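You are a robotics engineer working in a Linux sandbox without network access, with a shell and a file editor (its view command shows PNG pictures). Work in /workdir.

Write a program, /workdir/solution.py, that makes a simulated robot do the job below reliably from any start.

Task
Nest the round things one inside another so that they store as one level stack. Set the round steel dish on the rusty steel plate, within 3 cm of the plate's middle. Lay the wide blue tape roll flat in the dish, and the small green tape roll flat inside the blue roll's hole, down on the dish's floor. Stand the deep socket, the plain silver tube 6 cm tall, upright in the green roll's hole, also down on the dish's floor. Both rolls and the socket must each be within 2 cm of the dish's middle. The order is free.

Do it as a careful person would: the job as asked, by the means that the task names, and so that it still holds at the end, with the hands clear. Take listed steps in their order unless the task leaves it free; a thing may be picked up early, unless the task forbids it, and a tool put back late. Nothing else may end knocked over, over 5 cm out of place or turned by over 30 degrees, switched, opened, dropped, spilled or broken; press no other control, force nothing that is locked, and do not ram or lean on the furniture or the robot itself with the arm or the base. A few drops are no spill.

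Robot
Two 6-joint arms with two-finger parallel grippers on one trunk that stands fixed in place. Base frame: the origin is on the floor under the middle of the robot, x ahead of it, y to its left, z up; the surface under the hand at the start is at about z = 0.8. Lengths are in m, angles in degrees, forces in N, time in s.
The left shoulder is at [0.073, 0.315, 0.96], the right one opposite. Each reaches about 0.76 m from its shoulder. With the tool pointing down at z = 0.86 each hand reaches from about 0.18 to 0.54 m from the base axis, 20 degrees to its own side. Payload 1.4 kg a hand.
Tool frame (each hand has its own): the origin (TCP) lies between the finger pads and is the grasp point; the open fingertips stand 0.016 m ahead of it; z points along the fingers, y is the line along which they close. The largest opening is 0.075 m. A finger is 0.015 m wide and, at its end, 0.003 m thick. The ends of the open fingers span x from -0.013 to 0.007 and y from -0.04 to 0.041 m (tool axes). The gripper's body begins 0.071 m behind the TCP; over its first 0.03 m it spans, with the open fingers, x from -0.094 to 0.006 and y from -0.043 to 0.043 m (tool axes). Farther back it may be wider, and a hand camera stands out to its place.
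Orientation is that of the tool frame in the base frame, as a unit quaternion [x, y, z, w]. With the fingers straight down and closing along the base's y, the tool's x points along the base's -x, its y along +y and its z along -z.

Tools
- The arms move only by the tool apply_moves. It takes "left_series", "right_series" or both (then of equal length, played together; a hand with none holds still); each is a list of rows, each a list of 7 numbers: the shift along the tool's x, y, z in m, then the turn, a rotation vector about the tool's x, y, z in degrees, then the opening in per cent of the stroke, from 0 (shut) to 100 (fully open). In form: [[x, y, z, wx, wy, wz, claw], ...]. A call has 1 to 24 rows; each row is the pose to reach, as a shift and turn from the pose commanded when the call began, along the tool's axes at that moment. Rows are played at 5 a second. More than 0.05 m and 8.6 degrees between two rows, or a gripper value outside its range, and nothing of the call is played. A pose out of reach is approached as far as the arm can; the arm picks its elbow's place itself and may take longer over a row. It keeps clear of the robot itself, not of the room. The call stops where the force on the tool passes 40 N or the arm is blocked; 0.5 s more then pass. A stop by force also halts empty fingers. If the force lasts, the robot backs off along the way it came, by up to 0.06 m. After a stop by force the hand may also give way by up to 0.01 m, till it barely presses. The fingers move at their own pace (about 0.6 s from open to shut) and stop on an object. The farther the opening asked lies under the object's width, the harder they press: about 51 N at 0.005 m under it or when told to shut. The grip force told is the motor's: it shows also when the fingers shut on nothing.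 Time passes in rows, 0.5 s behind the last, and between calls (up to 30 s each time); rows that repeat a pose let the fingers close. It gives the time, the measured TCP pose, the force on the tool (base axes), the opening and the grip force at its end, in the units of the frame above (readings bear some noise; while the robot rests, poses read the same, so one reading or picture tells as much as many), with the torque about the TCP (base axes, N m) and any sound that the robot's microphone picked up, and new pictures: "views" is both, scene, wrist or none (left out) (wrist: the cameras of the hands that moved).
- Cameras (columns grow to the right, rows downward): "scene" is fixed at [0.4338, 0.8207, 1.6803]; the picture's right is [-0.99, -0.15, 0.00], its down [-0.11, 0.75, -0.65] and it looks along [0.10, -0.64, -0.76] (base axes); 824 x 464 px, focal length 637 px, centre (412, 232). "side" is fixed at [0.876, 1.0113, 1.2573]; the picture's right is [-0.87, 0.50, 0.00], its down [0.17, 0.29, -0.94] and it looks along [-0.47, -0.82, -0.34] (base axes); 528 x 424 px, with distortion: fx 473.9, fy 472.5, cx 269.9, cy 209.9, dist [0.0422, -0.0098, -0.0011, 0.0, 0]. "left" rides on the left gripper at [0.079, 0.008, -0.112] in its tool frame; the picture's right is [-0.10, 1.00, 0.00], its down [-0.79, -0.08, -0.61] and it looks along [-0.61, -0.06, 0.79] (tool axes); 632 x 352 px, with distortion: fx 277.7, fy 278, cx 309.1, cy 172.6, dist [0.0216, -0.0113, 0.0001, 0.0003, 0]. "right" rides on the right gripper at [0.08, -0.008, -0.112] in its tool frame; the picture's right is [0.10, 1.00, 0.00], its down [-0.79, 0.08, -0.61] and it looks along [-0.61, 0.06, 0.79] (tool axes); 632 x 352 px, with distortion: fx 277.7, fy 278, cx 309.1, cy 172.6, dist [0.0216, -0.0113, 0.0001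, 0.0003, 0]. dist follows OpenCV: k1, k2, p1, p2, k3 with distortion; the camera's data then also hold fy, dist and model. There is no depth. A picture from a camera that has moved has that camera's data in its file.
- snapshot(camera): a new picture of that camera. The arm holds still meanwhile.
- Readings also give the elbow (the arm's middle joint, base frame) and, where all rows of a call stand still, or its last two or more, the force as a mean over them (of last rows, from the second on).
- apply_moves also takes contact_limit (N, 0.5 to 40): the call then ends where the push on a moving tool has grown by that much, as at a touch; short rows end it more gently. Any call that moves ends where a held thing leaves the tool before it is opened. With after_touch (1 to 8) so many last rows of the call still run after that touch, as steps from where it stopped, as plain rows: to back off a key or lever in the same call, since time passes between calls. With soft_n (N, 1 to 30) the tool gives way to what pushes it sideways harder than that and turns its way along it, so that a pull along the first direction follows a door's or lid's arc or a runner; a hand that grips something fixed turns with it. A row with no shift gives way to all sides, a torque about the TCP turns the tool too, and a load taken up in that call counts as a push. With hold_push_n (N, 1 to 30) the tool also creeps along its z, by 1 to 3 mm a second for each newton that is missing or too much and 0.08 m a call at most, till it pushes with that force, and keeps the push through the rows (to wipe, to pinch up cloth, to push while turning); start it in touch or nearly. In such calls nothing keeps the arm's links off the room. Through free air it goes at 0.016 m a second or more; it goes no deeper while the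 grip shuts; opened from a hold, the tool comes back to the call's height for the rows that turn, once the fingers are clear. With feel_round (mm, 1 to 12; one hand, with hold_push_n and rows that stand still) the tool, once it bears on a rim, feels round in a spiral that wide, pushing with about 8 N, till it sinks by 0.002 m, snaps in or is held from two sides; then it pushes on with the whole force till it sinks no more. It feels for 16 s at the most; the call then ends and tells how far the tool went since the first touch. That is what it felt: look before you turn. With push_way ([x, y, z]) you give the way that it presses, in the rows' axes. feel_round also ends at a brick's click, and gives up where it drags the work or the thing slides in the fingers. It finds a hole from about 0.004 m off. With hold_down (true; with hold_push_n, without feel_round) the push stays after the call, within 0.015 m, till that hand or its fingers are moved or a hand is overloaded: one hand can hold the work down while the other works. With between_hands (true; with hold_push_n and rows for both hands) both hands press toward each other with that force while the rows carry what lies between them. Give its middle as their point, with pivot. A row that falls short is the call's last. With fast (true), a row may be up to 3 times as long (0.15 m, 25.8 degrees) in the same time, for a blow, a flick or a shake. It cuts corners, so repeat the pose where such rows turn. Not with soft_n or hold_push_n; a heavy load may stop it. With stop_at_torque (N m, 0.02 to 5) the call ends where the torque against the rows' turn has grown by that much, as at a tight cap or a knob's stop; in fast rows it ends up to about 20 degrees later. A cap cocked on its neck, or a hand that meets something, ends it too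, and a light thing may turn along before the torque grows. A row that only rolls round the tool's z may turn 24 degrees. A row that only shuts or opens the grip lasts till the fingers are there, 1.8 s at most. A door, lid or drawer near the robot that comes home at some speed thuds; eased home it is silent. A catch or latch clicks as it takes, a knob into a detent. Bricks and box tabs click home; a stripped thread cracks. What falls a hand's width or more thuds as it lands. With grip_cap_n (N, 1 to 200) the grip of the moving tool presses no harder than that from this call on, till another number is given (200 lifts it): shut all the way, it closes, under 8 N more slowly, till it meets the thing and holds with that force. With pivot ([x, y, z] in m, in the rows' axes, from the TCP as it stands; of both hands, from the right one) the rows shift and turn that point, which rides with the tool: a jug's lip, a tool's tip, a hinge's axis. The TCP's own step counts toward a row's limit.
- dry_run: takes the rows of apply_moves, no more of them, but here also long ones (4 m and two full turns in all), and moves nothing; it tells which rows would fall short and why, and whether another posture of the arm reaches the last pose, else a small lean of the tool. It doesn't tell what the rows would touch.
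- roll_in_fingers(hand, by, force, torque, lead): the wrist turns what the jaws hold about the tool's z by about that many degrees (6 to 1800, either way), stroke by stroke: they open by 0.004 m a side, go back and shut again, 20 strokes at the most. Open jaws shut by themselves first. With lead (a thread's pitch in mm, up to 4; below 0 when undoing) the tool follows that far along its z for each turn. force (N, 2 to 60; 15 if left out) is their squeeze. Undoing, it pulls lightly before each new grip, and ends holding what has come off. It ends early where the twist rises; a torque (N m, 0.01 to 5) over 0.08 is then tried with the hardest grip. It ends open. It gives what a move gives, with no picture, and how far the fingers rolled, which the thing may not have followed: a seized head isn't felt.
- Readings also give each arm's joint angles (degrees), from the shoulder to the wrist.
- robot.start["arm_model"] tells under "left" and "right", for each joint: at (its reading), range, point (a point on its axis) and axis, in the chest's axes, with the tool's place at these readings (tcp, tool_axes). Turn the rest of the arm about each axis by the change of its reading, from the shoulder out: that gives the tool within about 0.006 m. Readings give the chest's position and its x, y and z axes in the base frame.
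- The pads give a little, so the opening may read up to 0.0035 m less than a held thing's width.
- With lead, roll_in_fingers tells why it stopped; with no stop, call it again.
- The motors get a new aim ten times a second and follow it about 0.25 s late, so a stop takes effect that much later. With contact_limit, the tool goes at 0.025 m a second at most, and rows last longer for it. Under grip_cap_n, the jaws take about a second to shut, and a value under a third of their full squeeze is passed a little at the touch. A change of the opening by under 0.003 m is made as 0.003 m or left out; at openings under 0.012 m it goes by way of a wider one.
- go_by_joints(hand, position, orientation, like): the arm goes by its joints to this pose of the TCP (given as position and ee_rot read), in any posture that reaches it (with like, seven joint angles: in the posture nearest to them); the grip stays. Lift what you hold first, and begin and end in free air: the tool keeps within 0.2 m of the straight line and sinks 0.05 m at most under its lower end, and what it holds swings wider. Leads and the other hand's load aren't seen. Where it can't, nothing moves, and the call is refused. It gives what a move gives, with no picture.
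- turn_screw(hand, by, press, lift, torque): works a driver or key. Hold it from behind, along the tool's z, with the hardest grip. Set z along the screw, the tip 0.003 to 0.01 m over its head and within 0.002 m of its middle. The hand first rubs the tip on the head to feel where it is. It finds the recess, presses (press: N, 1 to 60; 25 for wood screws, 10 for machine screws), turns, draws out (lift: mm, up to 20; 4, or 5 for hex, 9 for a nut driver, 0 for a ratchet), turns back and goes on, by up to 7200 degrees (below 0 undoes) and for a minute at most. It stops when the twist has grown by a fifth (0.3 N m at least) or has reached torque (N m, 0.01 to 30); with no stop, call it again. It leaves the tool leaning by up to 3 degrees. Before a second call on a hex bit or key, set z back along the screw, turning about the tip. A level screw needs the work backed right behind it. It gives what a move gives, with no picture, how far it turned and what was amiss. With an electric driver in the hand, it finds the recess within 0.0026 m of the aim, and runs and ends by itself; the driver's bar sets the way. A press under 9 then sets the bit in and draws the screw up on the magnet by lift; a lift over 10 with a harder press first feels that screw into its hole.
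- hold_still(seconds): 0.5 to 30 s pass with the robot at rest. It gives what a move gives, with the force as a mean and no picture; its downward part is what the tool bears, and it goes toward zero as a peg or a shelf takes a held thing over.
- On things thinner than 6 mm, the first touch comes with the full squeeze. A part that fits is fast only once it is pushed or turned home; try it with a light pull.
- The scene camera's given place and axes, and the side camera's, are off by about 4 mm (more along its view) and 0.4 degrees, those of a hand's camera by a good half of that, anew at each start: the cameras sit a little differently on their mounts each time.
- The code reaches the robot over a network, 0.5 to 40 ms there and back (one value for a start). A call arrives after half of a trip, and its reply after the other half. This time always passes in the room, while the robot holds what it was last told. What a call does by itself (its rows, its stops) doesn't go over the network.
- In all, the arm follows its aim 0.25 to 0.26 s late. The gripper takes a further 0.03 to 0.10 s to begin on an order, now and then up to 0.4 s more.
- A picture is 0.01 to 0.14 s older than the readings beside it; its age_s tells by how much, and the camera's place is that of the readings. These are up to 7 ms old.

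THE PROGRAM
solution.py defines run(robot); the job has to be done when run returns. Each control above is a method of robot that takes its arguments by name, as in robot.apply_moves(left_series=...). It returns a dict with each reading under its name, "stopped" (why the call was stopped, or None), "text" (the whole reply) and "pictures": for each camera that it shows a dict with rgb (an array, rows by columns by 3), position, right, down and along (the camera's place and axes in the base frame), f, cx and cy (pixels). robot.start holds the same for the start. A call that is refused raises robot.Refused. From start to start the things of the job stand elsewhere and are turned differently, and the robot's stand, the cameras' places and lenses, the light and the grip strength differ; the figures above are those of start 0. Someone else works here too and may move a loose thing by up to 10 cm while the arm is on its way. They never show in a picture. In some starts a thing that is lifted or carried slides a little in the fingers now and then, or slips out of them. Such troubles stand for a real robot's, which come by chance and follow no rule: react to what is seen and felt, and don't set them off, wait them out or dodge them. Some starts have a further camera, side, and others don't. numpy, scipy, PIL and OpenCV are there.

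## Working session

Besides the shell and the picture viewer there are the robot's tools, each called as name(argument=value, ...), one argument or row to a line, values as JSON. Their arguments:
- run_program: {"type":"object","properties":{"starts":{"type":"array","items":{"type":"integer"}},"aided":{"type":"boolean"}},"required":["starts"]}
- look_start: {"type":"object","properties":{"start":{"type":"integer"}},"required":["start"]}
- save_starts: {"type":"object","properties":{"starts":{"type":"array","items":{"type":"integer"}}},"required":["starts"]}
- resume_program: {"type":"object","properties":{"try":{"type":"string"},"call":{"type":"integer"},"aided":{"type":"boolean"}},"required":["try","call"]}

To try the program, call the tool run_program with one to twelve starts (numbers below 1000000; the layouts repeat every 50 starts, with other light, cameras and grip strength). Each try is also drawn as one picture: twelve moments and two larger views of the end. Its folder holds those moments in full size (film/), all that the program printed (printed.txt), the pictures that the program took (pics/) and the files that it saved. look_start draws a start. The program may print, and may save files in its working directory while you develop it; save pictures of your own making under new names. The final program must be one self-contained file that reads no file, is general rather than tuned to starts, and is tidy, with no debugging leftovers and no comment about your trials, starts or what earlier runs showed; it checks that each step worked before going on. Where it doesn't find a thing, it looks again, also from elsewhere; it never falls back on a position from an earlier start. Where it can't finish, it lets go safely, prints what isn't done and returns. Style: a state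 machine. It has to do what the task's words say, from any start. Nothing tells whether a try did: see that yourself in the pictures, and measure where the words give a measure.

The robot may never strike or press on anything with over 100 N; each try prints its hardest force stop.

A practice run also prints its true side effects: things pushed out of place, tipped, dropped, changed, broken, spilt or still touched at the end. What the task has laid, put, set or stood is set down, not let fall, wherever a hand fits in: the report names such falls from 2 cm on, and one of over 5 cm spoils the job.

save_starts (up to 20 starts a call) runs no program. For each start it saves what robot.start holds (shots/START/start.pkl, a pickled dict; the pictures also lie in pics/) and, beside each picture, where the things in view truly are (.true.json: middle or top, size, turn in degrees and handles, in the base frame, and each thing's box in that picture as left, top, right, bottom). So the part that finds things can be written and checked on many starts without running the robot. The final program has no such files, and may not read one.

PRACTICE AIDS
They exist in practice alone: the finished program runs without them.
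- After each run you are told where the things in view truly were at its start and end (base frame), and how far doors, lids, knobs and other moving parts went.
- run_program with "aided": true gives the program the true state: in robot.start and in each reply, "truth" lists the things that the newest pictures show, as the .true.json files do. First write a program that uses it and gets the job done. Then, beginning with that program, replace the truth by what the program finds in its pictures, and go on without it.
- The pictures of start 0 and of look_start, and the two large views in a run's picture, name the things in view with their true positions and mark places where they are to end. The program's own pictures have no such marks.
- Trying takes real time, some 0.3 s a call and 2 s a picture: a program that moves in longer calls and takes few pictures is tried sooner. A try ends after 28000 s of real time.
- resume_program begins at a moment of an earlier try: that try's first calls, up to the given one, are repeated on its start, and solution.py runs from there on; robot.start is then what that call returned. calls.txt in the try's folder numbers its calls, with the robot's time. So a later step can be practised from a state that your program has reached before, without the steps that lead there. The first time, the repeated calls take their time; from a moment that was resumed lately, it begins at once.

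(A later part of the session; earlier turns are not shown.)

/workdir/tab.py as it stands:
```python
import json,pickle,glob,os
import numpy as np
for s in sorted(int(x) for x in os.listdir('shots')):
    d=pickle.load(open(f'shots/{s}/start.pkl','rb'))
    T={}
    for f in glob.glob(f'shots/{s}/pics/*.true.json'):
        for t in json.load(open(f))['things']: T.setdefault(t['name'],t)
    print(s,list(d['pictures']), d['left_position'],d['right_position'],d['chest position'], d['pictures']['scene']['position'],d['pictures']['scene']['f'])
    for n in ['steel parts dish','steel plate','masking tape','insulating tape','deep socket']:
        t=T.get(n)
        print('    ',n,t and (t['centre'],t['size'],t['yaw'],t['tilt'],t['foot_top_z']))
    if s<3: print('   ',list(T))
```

```bash
cd /workdir; cat > mont.py <<'E'
import cv2,sys,numpy as np
def mont(files,out,cols,scale=1.0,labels=None):
    ims=[]
    for i,f in enumerate(files):
        im=cv2.imread(f) if isinstance(f,str) else f.copy()
        if im is None: im=np.zeros((100,100,3),np.uint8)
        im=cv2.resize(im,None,fx=scale,fy=scale,interpolation=cv2.INTER_AREA if scale<1 else cv2.INTER_CUBIC)
        if labels is not None: cv2.putText(im,str(labels[i]),(4,18),0,0.6,(0,255,255),2)
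        ims.append(im)
    h=max(i.shape[0] for i in ims);w=max(i.shape[1] for i in ims)
    rows=(len(ims)+cols-1)//cols
    M=np.zeros((rows*h,cols*w,3),np.uint8)
    for k,i in enumerate(ims): M[k//cols*h:k//cols*h+i.shape[0],k%cols*w:k%cols*w+i.shape[1]]=i
    cv2.imwrite(out,M)
E
mkdir -p v; python3 -c "
from mont import *
for k in range(0,40,12):
    S=list(range(k,min(k+12,40)))
    mont([f'shots/{s}/pics/000_scene.png' for s in S],f'v/scene{k}.png',3,0.75,S)
"; python3 tab.py | tail -n +130
```

```text
21 ['scene', 'right', 'left', 'side'] [0.2443, 0.602, 0.8783] [0.3956, -0.299, 0.8842] [0.0, 0.0001, 0.9598] [0.0789 0.6161 1.6966] 459.3
     steel parts dish ([0.512, 0.314, 0.821], [0.15, 0.146, 0.042], 40.0, 0, [0.8, 0.842])
     steel plate ([0.524, 0.068, 0.806], [0.17, 0.11, 0.012], 62.0, 0, [0.8, 0.812])
     masking tape ([0.496, -0.186, 0.812], [0.112, 0.112, 0.025], -1.0, 0, [0.8, 0.825])
     insulating tape ([0.711, 0.29, 0.809], [0.062, 0.062, 0.019], -179.0, 0, [0.8, 0.819])
     deep socket ([0.718, 0.065, 0.994], [0.025, 0.025, 0.06], -90.0, 0, [0.964, 1.024])
22 ['scene', 'right', 'left', 'side'] [0.3973, 0.2975, 0.8842] [0.3054, -0.3003, 0.8845] [-0.0, 0.0001, 0.9599] [0.9822 0.6274 1.8279] 637.4
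     steel parts dish ([0.476, 0.327, 0.821], [0.15, 0.146, 0.042], 171.0, 0, [0.8, 0.842])
     steel plate ([0.317, 0.083, 0.806], [0.17, 0.11, 0.012], -128.0, 0, [0.8, 0.812])
     masking tape ([0.418, -0.224, 0.812], [0.112, 0.112, 0.025], -89.0, 0, [0.8, 0.825])
     insulating tape ([0.699, 0.182, 0.809], [0.062, 0.062, 0.019], 108.0, 0, [0.8, 0.819])
     deep socket ([0.618, 0.065, 0.994], [0.025, 0.025, 0.06], -90.0, 0, [0.964, 1.024])
23 ['scene', 'right', 'left', 'side'] [0.2046, 0.6207, 0.8822] [0.3063, -0.3005, 0.8844] [0.0001, -0.0001, 0.9599] [-0.0717  0.3662  1.7634] 536.4
     steel parts dish ([0.54, 0.419, 0.821], [0.15, 0.146, 0.042], 83.0, 0, [0.8, 0.842])
     steel plate ([0.367, 0.158, 0.806], [0.17, 0.11, 0.012], -33.0, 0, [0.8, 0.812])
     masking tape ([0.356, -0.185, 0.812], [0.112, 0.112, 0.025], -168.0, 0, [0.8, 0.825])
     insulating tape ([0.719, 0.26, 0.809], [0.062, 0.062, 0.019], 16.0, 0, [0.8, 0.819])
     deep socket ([0.668, 0.165, 0.994], [0.025, 0.025, 0.06], -90.0, 0, [0.964, 1.024])
24 ['scene', 'right', 'left', 'side'] [0.2656, 0.5929, 0.8872] [0.3988, -0.2999, 0.8844] [0.0002, -0.0001, 0.96] [0.6231 0.9148 1.5446] 637.4
     steel parts dish ([0.553, 0.333, 0.821], [0.15, 0.146, 0.042], 110.0, 0, [0.8, 0.842])
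     steel plate ([0.488, -0.1, 0.806], [0.17, 0.11, 0.012], 108.0, 0, [0.8, 0.812])
     masking tape ([0.453, -0.279, 0.812], [0.112, 0.112, 0.025], 101.0, 0, [0.8, 0.825])
     insulating tape ([0.747, 0.195, 0.809], [0.062, 0.062, 0.019], -14.0, 0, [0.8, 0.819])
     deep socket ([0.768, 0.065, 0.994], [0.025, 0.025, 0.06], -90.0, 0, [0.964, 1.024])
25 ['scene', 'right', 'left', 'side'] [0.3972, 0.2996, 0.8864] [0.3881, -0.2214, 0.8859] [-0.0, -0.0, 0.96] [-0.414   0.4458  1.734 ] 637.4
     steel parts dish ([0.386, 0.338, 0.821], [0.15, 0.146, 0.042], 10.0, 0, [0.8, 0.842])
     steel plate ([0.445, 0.031, 0.806], [0.17, 0.11, 0.012], 100.0, 0, [0.8, 0.812])
     masking tape ([0.292, -0.106, 0.812], [0.112, 0.112, 0.025], 163.0, 0, [0.8, 0.825])
     insulating tape ([0.545, 0.375, 0.809], [0.062, 0.062, 0.019], -99.0, 0, [0.8, 0.819])
     deep socket ([0.618, 0.115, 0.994], [0.025, 0.025, 0.06], -90.0, 0, [0.964, 1.024])
26 ['scene', 'right', 'left', 'side'] [0.2202, 0.6157, 0.8921] [0.3982, -0.2995, 0.8857] [-0.0001, -0.0001, 0.9599] [0.2956 0.764  1.7331] 637.4
     steel parts dish ([0.484, 0.387, 0.821], [0.15, 0.146, 0.042], -13.0, 0, [0.8, 0.842])
     steel plate ([0.409, 0.022, 0.806], [0.17, 0.11, 0.012], -176.0, 0, [0.8, 0.812])
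     masking tape ([0.425, -0.194, 0.812], [0.112, 0.112, 0.025], -61.0, 0, [0.8, 0.825])
     insulating tape ([0.753, 0.307, 0.809], [0.062, 0.062, 0.019], -102.0, 0, [0.8, 0.819])
     deep socket ([0.718, 0.115, 0.994], [0.025, 0.025, 0.06], -90.0, 0, [0.964, 1.024])
27 ['scene', 'right', 'left', 'side'] [0.2185, 0.6157, 0.8819] [0.3051, -0.3003, 0.8838] [-0.0001, 0.0, 0.96] [0.7543 0.9308 1.4608] 637.4
     steel parts dish ([0.456, 0.333, 0.821], [0.15, 0.146, 0.042], 7.0, 0, [0.8, 0.842])
     steel plate ([0.432, 0.125, 0.806], [0.17, 0.11, 0.012], -123.0, 0, [0.8, 0.812])
     masking tape ([0.376, -0.203, 0.812], [0.112, 0.112, 0.025], -92.0, 0, [0.8, 0.825])
     insulating tape ([0.666, 0.292, 0.809], [0.062, 0.062, 0.019], -111.0, 0, [0.8, 0.819])
     deep socket ([0.668, 0.165, 0.994], [0.025, 0.025, 0.06], -90.0, 0, [0.964, 1.024])
28 ['scene', 'right', 'left', 'side'] [0.3979, 0.297, 0.8855] [0.3062, -0.3006, 0.8844] [-0.0001, -0.0, 0.96] [-0.2587  0.6323  2.2508] 637.4
     steel parts dish ([0.411, 0.288, 0.821], [0.15, 0.146, 0.042], 88.0, 0, [0.8, 0.842])
     steel plate ([0.397, 0.064, 0.806], [0.17, 0.11, 0.012], -68.0, 0, [0.8, 0.812])
     masking tape ([0.489, -0.204, 0.812], [0.112, 0.112, 0.025], -180.0, 0, [0.8, 0.825])
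     insulating tape ([0.582, 0.143, 0.809], [0.062, 0.062, 0.019], -90.0, 0, [0.8, 0.819])
     deep socket ([0.668, 0.065, 0.994], [0.025, 0.025, 0.06], -90.0, 0, [0.964, 1.024])
29 ['scene', 'right', 'left', 'side'] [0.3994, 0.301, 0.8846] [0.3032, -0.2999, 0.8844] [-0.0002, 0.0002, 0.9599] [ 1.0124 -0.1205  1.5757] 570.0
     steel parts dish ([0.474, 0.231, 0.821], [0.15, 0.146, 0.042], 154.0, 0, [0.8, 0.842])
     steel plate ([0.347, -0.014, 0.806], [0.17, 0.11, 0.012], -71.0, 0, [0.8, 0.812])
     masking tape ([0.366, -0.259, 0.812], [0.112, 0.112, 0.025], -109.0, 0, [0.8, 0.825])
     insulating tape ([0.695, 0.242, 0.809], [0.062, 0.062, 0.019], 136.0, 0, [0.8, 0.819])
     deep socket ([0.668, 0.065, 0.994], [0.025, 0.025, 0.06], -90.0, 0, [0.964, 1.024])
30 ['scene', 'right', 'left', 'side'] [0.3967, 0.3001, 0.8854] [0.3067, -0.3, 0.8844] [-0.0001, -0.0001, 0.96] [0.591  0.5717 1.6649] 548.1
     steel parts dish ([0.406, 0.355, 0.821], [0.15, 0.146, 0.042], 118.0, 0, [0.8, 0.842])
     steel plate ([0.434, -0.048, 0.806], [0.17, 0.11, 0.012], -61.0, 0, [0.8, 0.812])
     masking tape ([0.379, -0.241, 0.812], [0.112, 0.112, 0.025], 63.0, 0, [0.8, 0.825])
     insulating tape ([0.591, 0.138, 0.809], [0.062, 0.062, 0.019], 96.0, 0, [0.8, 0.819])
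     deep socket ([0.668, 0.065, 0.994], [0.025, 0.025, 0.06], -90.0, 0, [0.964, 1.024])
31 ['scene', 'right', 'left', 'side'] [0.3974, 0.303, 0.8865] [0.3979, -0.3029, 0.8857] [-0.0001, 0.0, 0.9599] [ 1.1193 -0.1535  1.5558] 637.4
     steel parts dish ([0.447, 0.164, 0.821], [0.15, 0.146, 0.042], -177.0, 0, [0.8, 0.842])
     steel plate ([0.4, -0.012, 0.806], [0.17, 0.11, 0.012], 177.0, 0, [0.8, 0.812])
     masking tape ([0.411, -0.166, 0.812], [0.112, 0.112, 0.025], 117.0, 0, [0.8, 0.825])
     insulating tape ([0.768, 0.29, 0.809], [0.062, 0.062, 0.019], 79.0, 0, [0.8, 0.819])
     deep socket ([0.718, 0.115, 0.994], [0.025, 0.025, 0.06], -90.0, 0, [0.964, 1.024])
32 ['scene', 'right', 'left', 'side'] [0.3974, 0.3029, 0.8849] [0.308, -0.3, 0.8845] [0.0002, -0.0002, 0.9601] [1.087  0.1713 1.5331] 487.0
     steel parts dish ([0.462, 0.252, 0.821], [0.15, 0.146, 0.042], -73.0, 0, [0.8, 0.842])
     steel plate ([0.349, -0.059, 0.806], [0.17, 0.11, 0.012], -83.0, 0, [0.8, 0.812])
     masking tape ([0.383, -0.298, 0.812], [0.112, 0.112, 0.025], 83.0, 0, [0.8, 0.825])
     insulating tape ([0.722, 0.265, 0.809], [0.062, 0.062, 0.019], 116.0, 0, [0.8, 0.819])
     deep socket ([0.668, 0.065, 0.994], [0.025, 0.025, 0.06], -90.0, 0, [0.964, 1.024])
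33 ['scene', 'right', 'left', 'side'] [0.2407, 0.6053, 0.8821] [0.3976, -0.2983, 0.883] [-0.0, -0.0001, 0.96] [0.7459 0.901  2.0102] 637.4
     steel parts dish ([0.522, 0.361, 0.821], [0.15, 0.146, 0.042], 137.0, 0, [0.8, 0.842])
     steel plate ([0.413, 0.019, 0.806], [0.17, 0.11, 0.012], -175.0, 0, [0.8, 0.812])
     masking tape ([0.525, -0.202, 0.812], [0.112, 0.112, 0.025], 101.0, 0, [0.8, 0.825])
     insulating tape ([0.743, 0.252, 0.809], [0.062, 0.062, 0.019], -12.0, 0, [0.8, 0.819])
     deep socket ([0.718, 0.065, 0.994], [0.025, 0.025, 0.06], -90.0, 0, [0.964, 1.024])
34 ['scene', 'right', 'left', 'side'] [0.3978, 0.2973, 0.8847] [0.3036, -0.3002, 0.8841] [-0.0001, -0.0, 0.96] [0.6871 0.464  1.6576] 511.5
     steel parts dish ([0.594, 0.233, 0.821], [0.15, 0.146, 0.042], 104.0, 0, [0.8, 0.842])
     steel plate ([0.471, -0.013, 0.806], [0.17, 0.11, 0.012], -171.0, 0, [0.8, 0.812])
     masking tape ([0.382, -0.176, 0.812], [0.112, 0.112, 0.025], 95.0, 0, [0.8, 0.825])
     insulating tape ([0.737, 0.277, 0.809], [0.062, 0.062, 0.019], 104.0, 0, [0.8, 0.819])
     deep socket ([0.668, 0.065, 0.994], [0.025, 0.025, 0.06], -90.0, 0, [0.964, 1.024])
35 ['scene', 'right', 'left', 'side'] [0.2371, 0.6066, 0.8834] [0.3892, -0.221, 0.8859] [-0.0001, -0.0001, 0.9599] [0.8525 0.5411 1.6708] 607.0
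     steel parts dish ([0.48, 0.32, 0.821], [0.15, 0.146, 0.042], -152.0, 0, [0.8, 0.842])
     steel plate ([0.377, -0.007, 0.806], [0.17, 0.11, 0.012], 163.0, 0, [0.8, 0.812])
     masking tape ([0.442, -0.167, 0.812], [0.112, 0.112, 0.025], -89.0, 0, [0.8, 0.825])
     insulating tape ([0.645, 0.222, 0.809], [0.062, 0.062, 0.019], -134.0, 0, [0.8, 0.819])
     deep socket ([0.618, 0.115, 0.994], [0.025, 0.025, 0.06], -90.0, 0, [0.964, 1.024])
36 ['scene', 'right', 'left', 'side'] [0.3976, 0.2992, 0.8854] [0.3982, -0.297, 0.8845] [-0.0001, -0.0002, 0.9602] [1.0823 0.0855 1.468 ] 582.1
     steel parts dish ([0.484, 0.236, 0.821], [0.15, 0.146, 0.042], -163.0, 0, [0.8, 0.842])
     steel plate ([0.447, -0.028, 0.806], [0.17, 0.11, 0.012], 24.0, 0, [0.8, 0.812])
     masking tape ([0.451, -0.226, 0.812], [0.112, 0.112, 0.025], -10.0, 0, [0.8, 0.825])
     insulating tape ([0.667, 0.191, 0.809], [0.062, 0.062, 0.019], -177.0, 0, [0.8, 0.819])
     deep socket ([0.718, 0.015, 0.994], [0.025, 0.025, 0.06], -90.0, 0, [0.964, 1.024])
37 ['scene', 'right', 'left', 'side'] [0.3974, 0.2991, 0.8848] [0.3049, -0.2992, 0.8842] [-0.0002, 0.0001, 0.9599] [1.0166 0.2917 1.5143] 512.7
     steel parts dish ([0.515, 0.238, 0.821], [0.15, 0.146, 0.042], 80.0, 0, [0.8, 0.842])
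     steel plate ([0.435, 0.022, 0.806], [0.17, 0.11, 0.012], -19.0, 0, [0.8, 0.812])
     masking tape ([0.337, -0.195, 0.812], [0.112, 0.112, 0.025], 164.0, 0, [0.8, 0.825])
     insulating tape ([0.719, 0.179, 0.809], [0.062, 0.062, 0.019], 40.0, 0, [0.8, 0.819])
     deep socket ([0.668, 0.065, 0.994], [0.025, 0.025, 0.06], -90.0, 0, [0.964, 1.024])
38 ['scene', 'right', 'left', 'side'] [0.3972, 0.2988, 0.8857] [0.3093, -0.3019, 0.8851] [-0.0, -0.0001, 0.9601] [ 0.9408 -0.1811  1.6371] 587.5
     steel parts dish ([0.432, 0.222, 0.821], [0.15, 0.146, 0.042], 72.0, 0, [0.8, 0.842])
     steel plate ([0.468, 0.026, 0.806], [0.17, 0.11, 0.012], -166.0, 0, [0.8, 0.812])
     masking tape ([0.387, -0.216, 0.812], [0.112, 0.112, 0.025], 106.0, 0, [0.8, 0.825])
     insulating tape ([0.73, 0.242, 0.809], [0.062, 0.062, 0.019], -162.0, 0, [0.8, 0.819])
     deep socket ([0.668, 0.065, 0.994], [0.025, 0.025, 0.06], -90.0, 0, [0.964, 1.024])
39 ['scene', 'right', 'left', 'side'] [0.2234, 0.6141, 0.8831] [0.3072, -0.2986, 0.8847] [0.0, -0.0, 0.96] [0.2552 0.8503 1.6188] 637.4
     steel parts dish ([0.475, 0.322, 0.821], [0.15, 0.146, 0.042], -22.0, 0, [0.8, 0.842])
     steel plate ([0.443, 0.073, 0.806], [0.17, 0.11, 0.012], 119.0, 0, [0.8, 0.812])
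     masking tape ([0.39, -0.11, 0.812], [0.112, 0.112, 0.025], -91.0, 0, [0.8, 0.825])
     insulating tape ([0.7, 0.332, 0.809], [0.062, 0.062, 0.019], 28.0, 0, [0.8, 0.819])
     deep socket ([0.668, 0.115, 0.994], [0.025, 0.025, 0.06], -90.0, 0, [0.964, 1.024])
```

View /workdir/v/scene0.png

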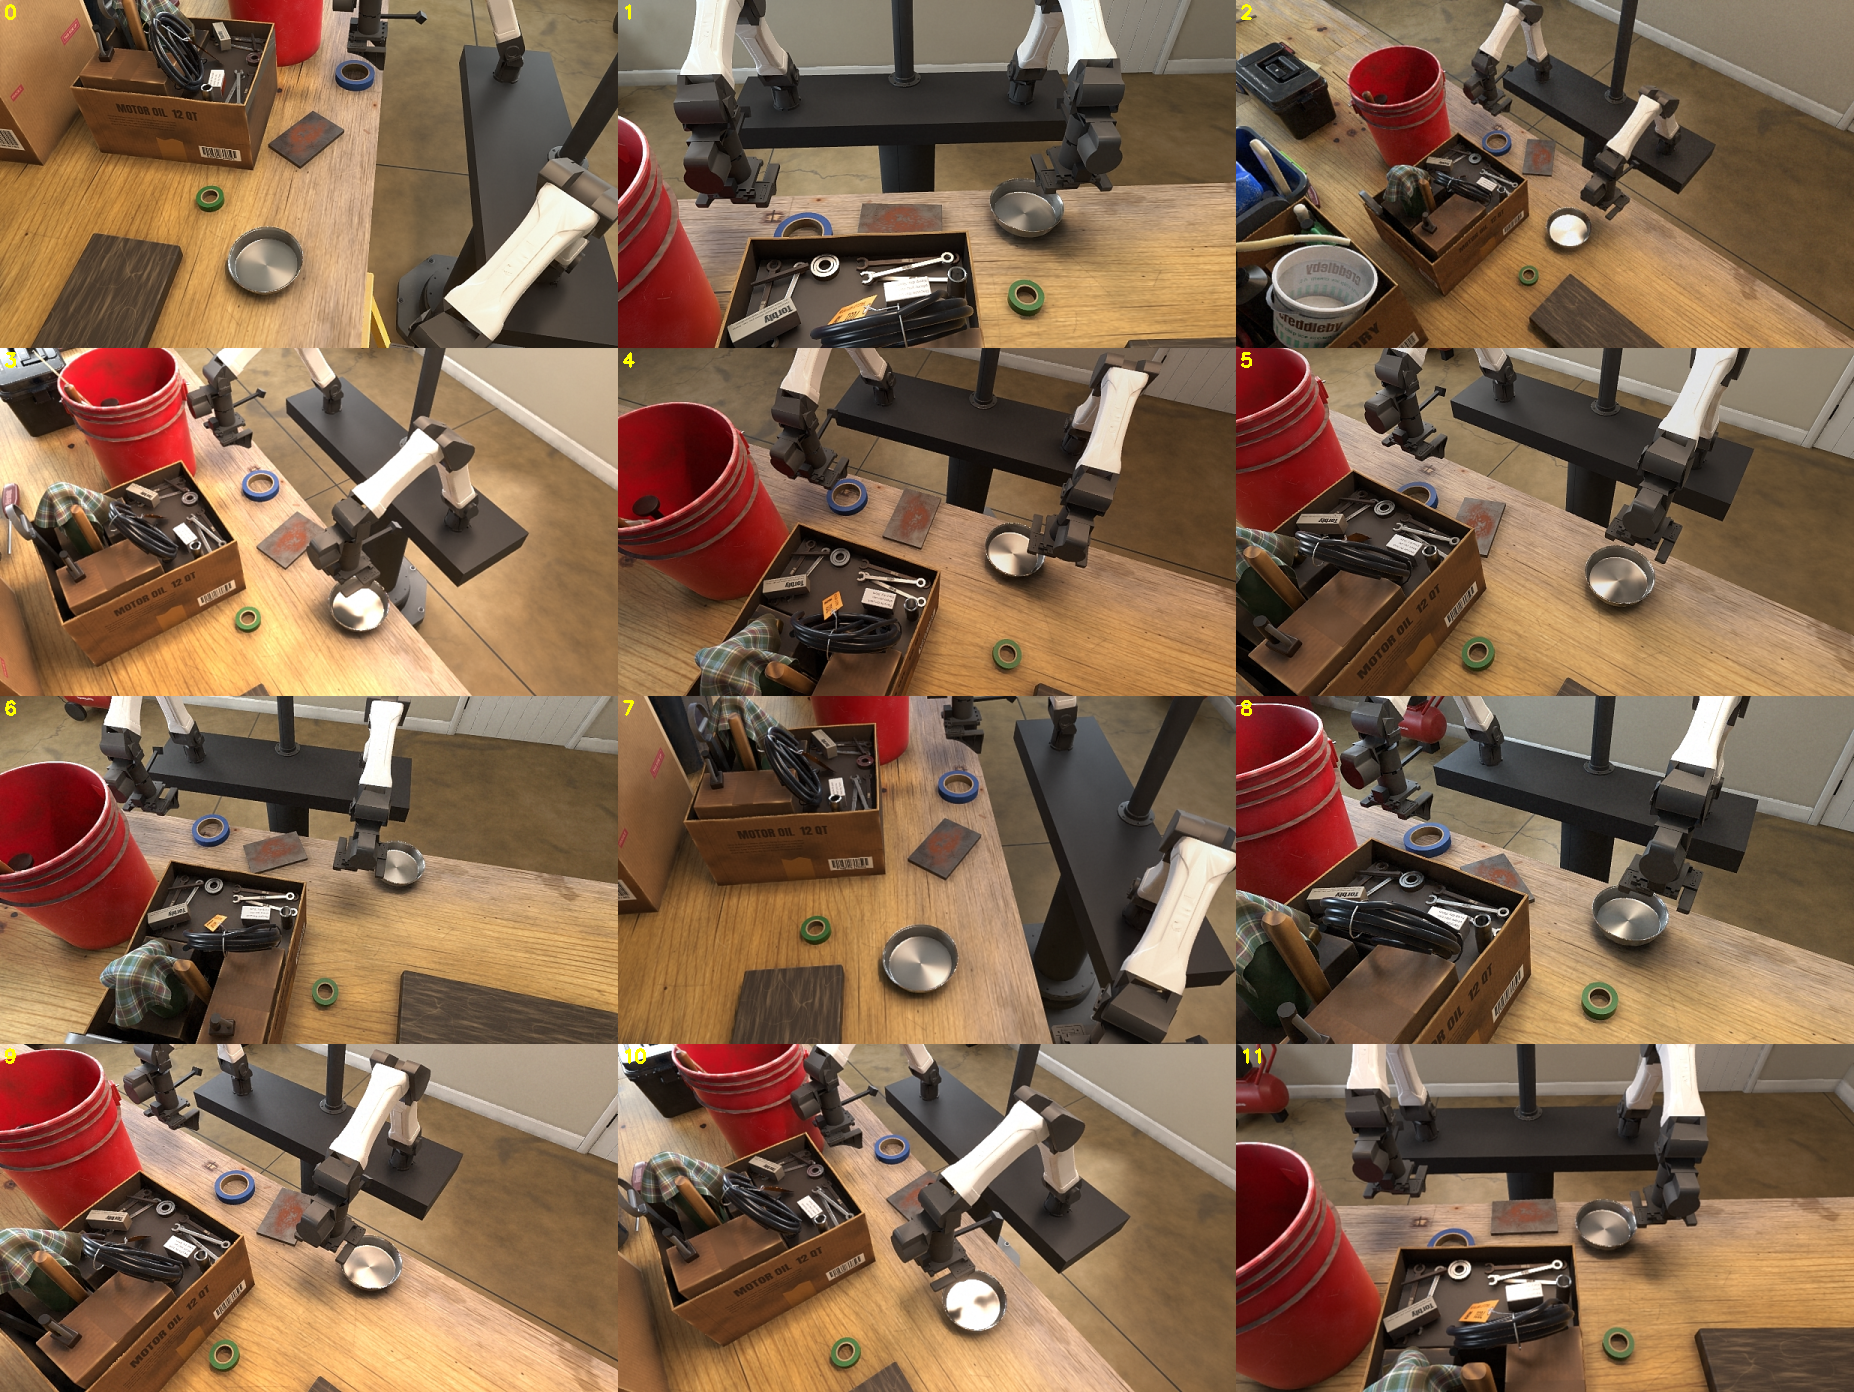

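View /workdir/v/scene12.png

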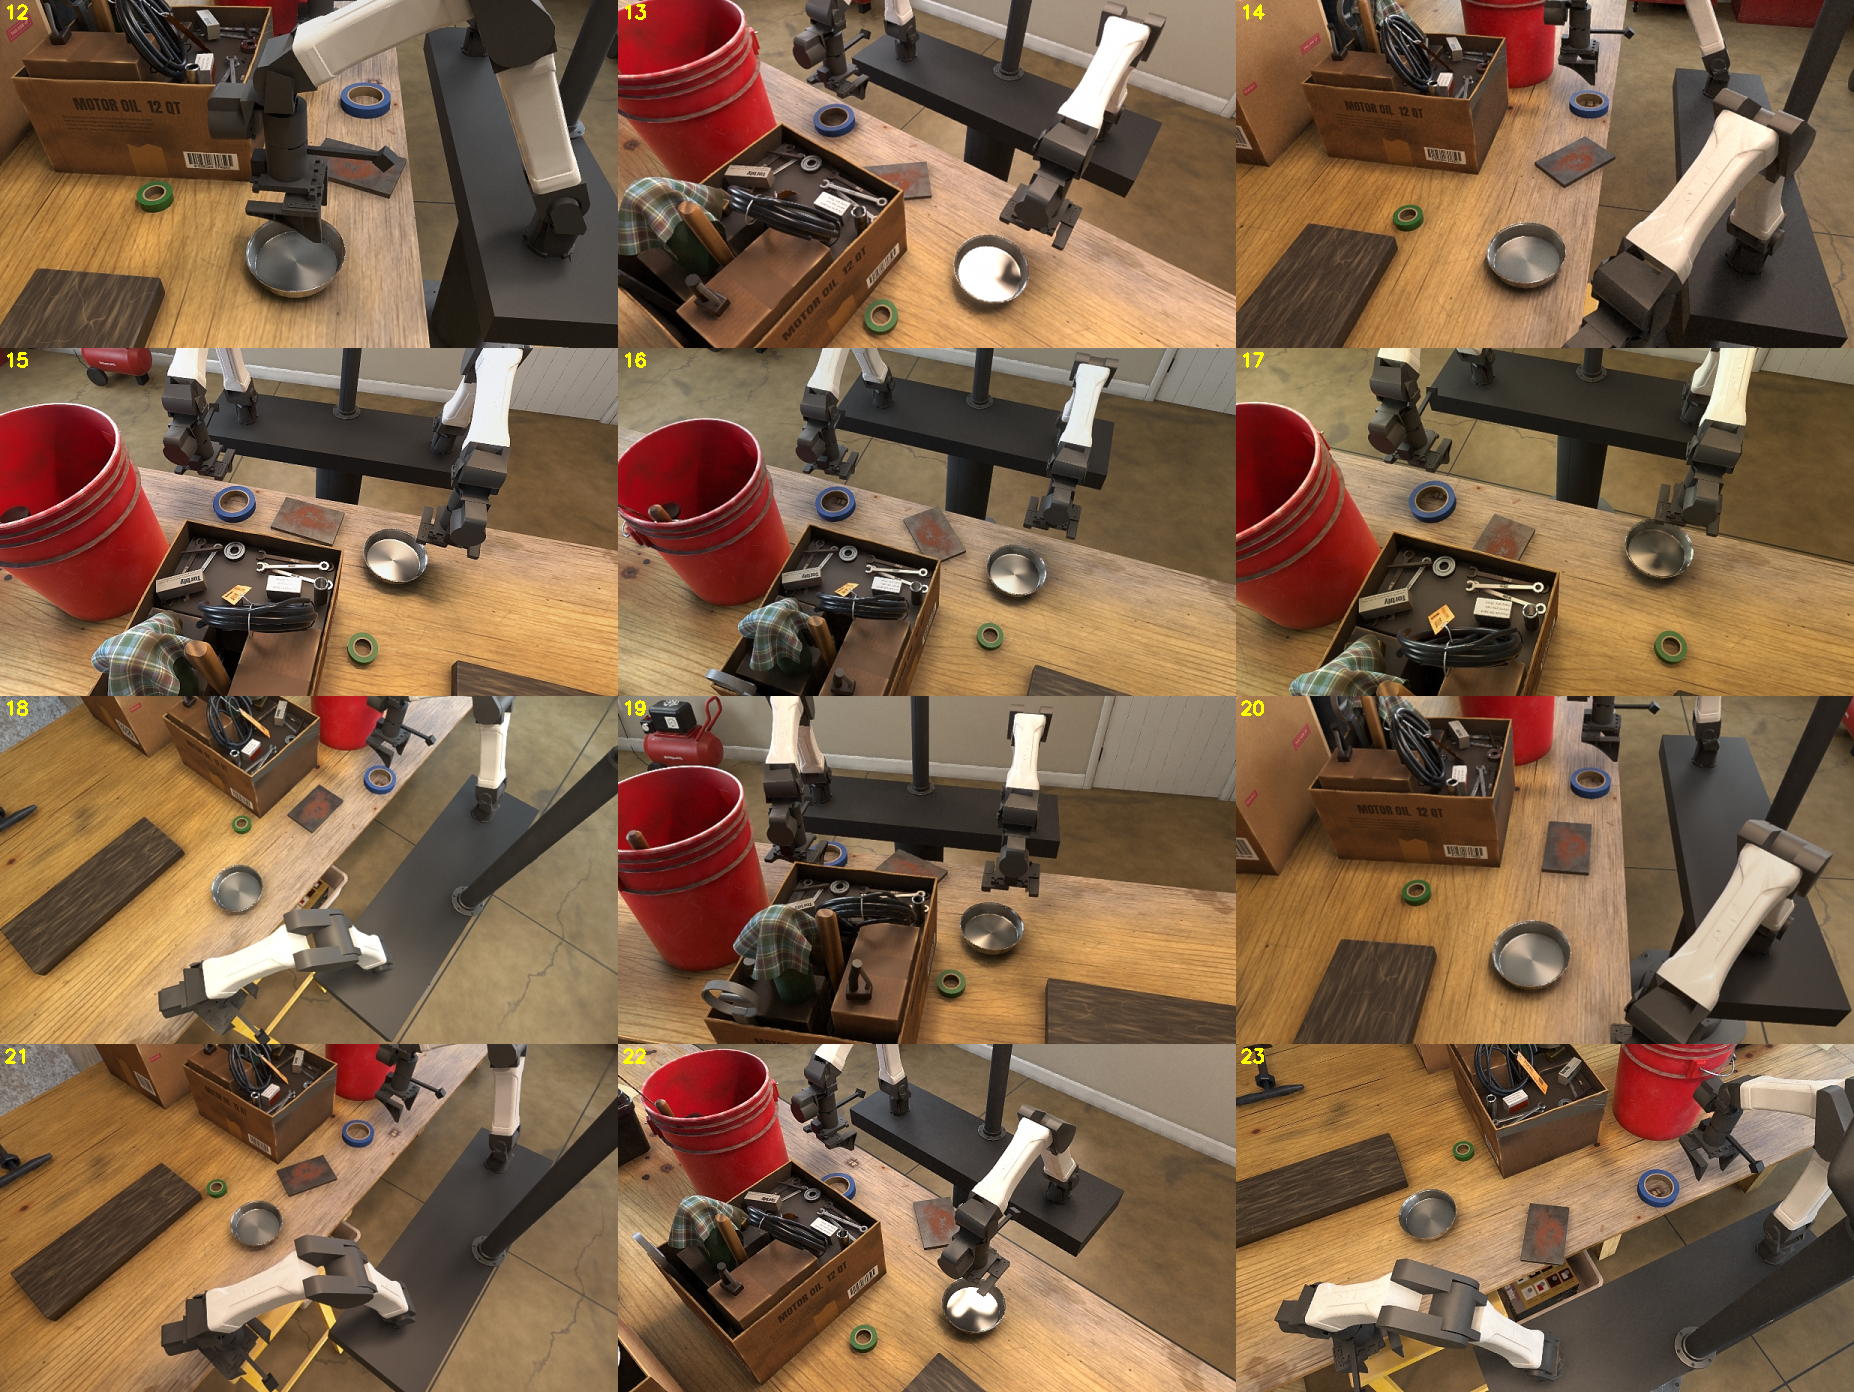

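```bash
cd /workdir; python3 -c "
from mont import *
S=list(range(24,40))
mont([f'shots/{s}/pics/000_scene.png' for s in S],'v/a.png',4,0.55,S)
S=list(range(0,12))
mont([f'shots/{s}/pics/000_side.png' for s in S],'v/b.png',4,0.8,S)
import json
ims=[]
for s in [0,1,8,12,17,36]:
    im=cv2.imread(f'shots/{s}/pics/000_scene.png')
    t=[t for t in json.load(open(f'shots/{s}/pics/000_scene.true.json'))['things'] if t['name']=='deep socket'][0]
    b=t['box'];cx,cy=(b[0]+b[2])//2,(b[1]+b[3])//2
    im=cv2.copyMakeBorder(im,80,80,80,80,0)
    ims.append(im[cy:cy+160,cx:cx+160])
mont(ims,'v/c.png',3,3.5)
"; python3 - <<'E'
import json,glob
T={}
for f in glob.glob('/workdir/shots/*/pics/*.true.json'):
    s=f.split('/')[3]
    th=json.load(open(f))['things']
    so=[t for t in th if t['name']=='deep socket']
    if not so: continue
    c=so[0]['centre']
    for t in th:
        if t['name'] in ('steel parts dish','steel plate','masking tape','insulating tape'): continue
        k=(t['name'],round(t['centre'][0]-c[0],2),round(t['centre'][1]-c[1],2))
        T.setdefault(k,(round(t['centre'][0]-c[0],3),round(t['centre'][1]-c[1],3),t['centre'][2],t.get('size'),t.get('yaw'),t.get('foot_top_z')))
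for k,v in sorted(T.items()): print(k[0],v)
E
```

```text
10 mm combination wrench (-0.033, -0.054, 0.968, [0.143, 0.021, 0.007], -94.0, [0.964, 0.971])
3/8 in combination wrench (-0.048, -0.064, 0.975, [0.138, 0.02, 0.007], -76.0, [0.971, 0.978])
9 mm combination wrench (-0.005, -0.23, 0.968, [0.133, 0.02, 0.007], -10.0, [0.964, 0.971])
ball bearing race (-0.058, -0.183, 0.97, [0.04, 0.039, 0.012], -90.0, [0.964, 0.976])
bit brace (-0.01, -0.48, 0.963, [0.117, 0.059, 0.4], 32.0, [0.764, 1.161])
deep socket (0.0, 0.0, 0.994, [0.025, 0.025, 0.06], -90.0, [0.964, 1.024])
drift punch (-0.043, -0.243, 0.976, [0.08, 0.01, 0.01], -70.0, [0.97, 0.982])
flat file (0.066, -0.481, 0.998, [0.025, 0.025, 0.385], -92.0, [0.805, 1.191])
hand auger (-0.043, -0.532, 0.825, [0.053, 0.021, 0.257], -89.0, [0.787, 0.862])
pail handle (-0.09, -0.646, 1.023, None, None, None)
perforated steel strip (0.034, -0.556, 1.027, [0.019, 0.004, 0.472], -92.0, [0.806, 1.248])
red pail (-0.044, -0.515, 0.98, [0.294, 0.312, 0.361], -90.0, [0.8, 1.161])
rivet tin (0.002, -0.065, 0.982, [0.06, 0.03, 0.035], -82.0, [0.964, 0.999])
rusty 11 mm combination wrench (-0.065, -0.063, 0.968, [0.153, 0.022, 0.007], -88.0, [0.964, 0.971])
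rusty 11 mm combination wrench (-0.065, -0.063, 0.968, [0.153, 0.022, 0.007], -88.0, [0.964, 0.971])
rusty 11 mm combination wrench (0.0, -0.26, 0.968, [0.153, 0.022, 0.007], -2.0, [0.964, 0.971])
screw jack (-0.003, -0.593, 0.921, [0.051, 0.051, 0.23], -90.0, [0.806, 1.036])
spark plug box (0.039, -0.244, 0.986, [0.08, 0.026, 0.03], -60.0, [0.97, 1.002])
steel case lid (-0.001, -0.133, 0.961, None, None, None)
steel tool case (-0.001, -0.133, 0.881, [0.298, 0.16, 0.154], -90.0, [0.804, 0.957])
```

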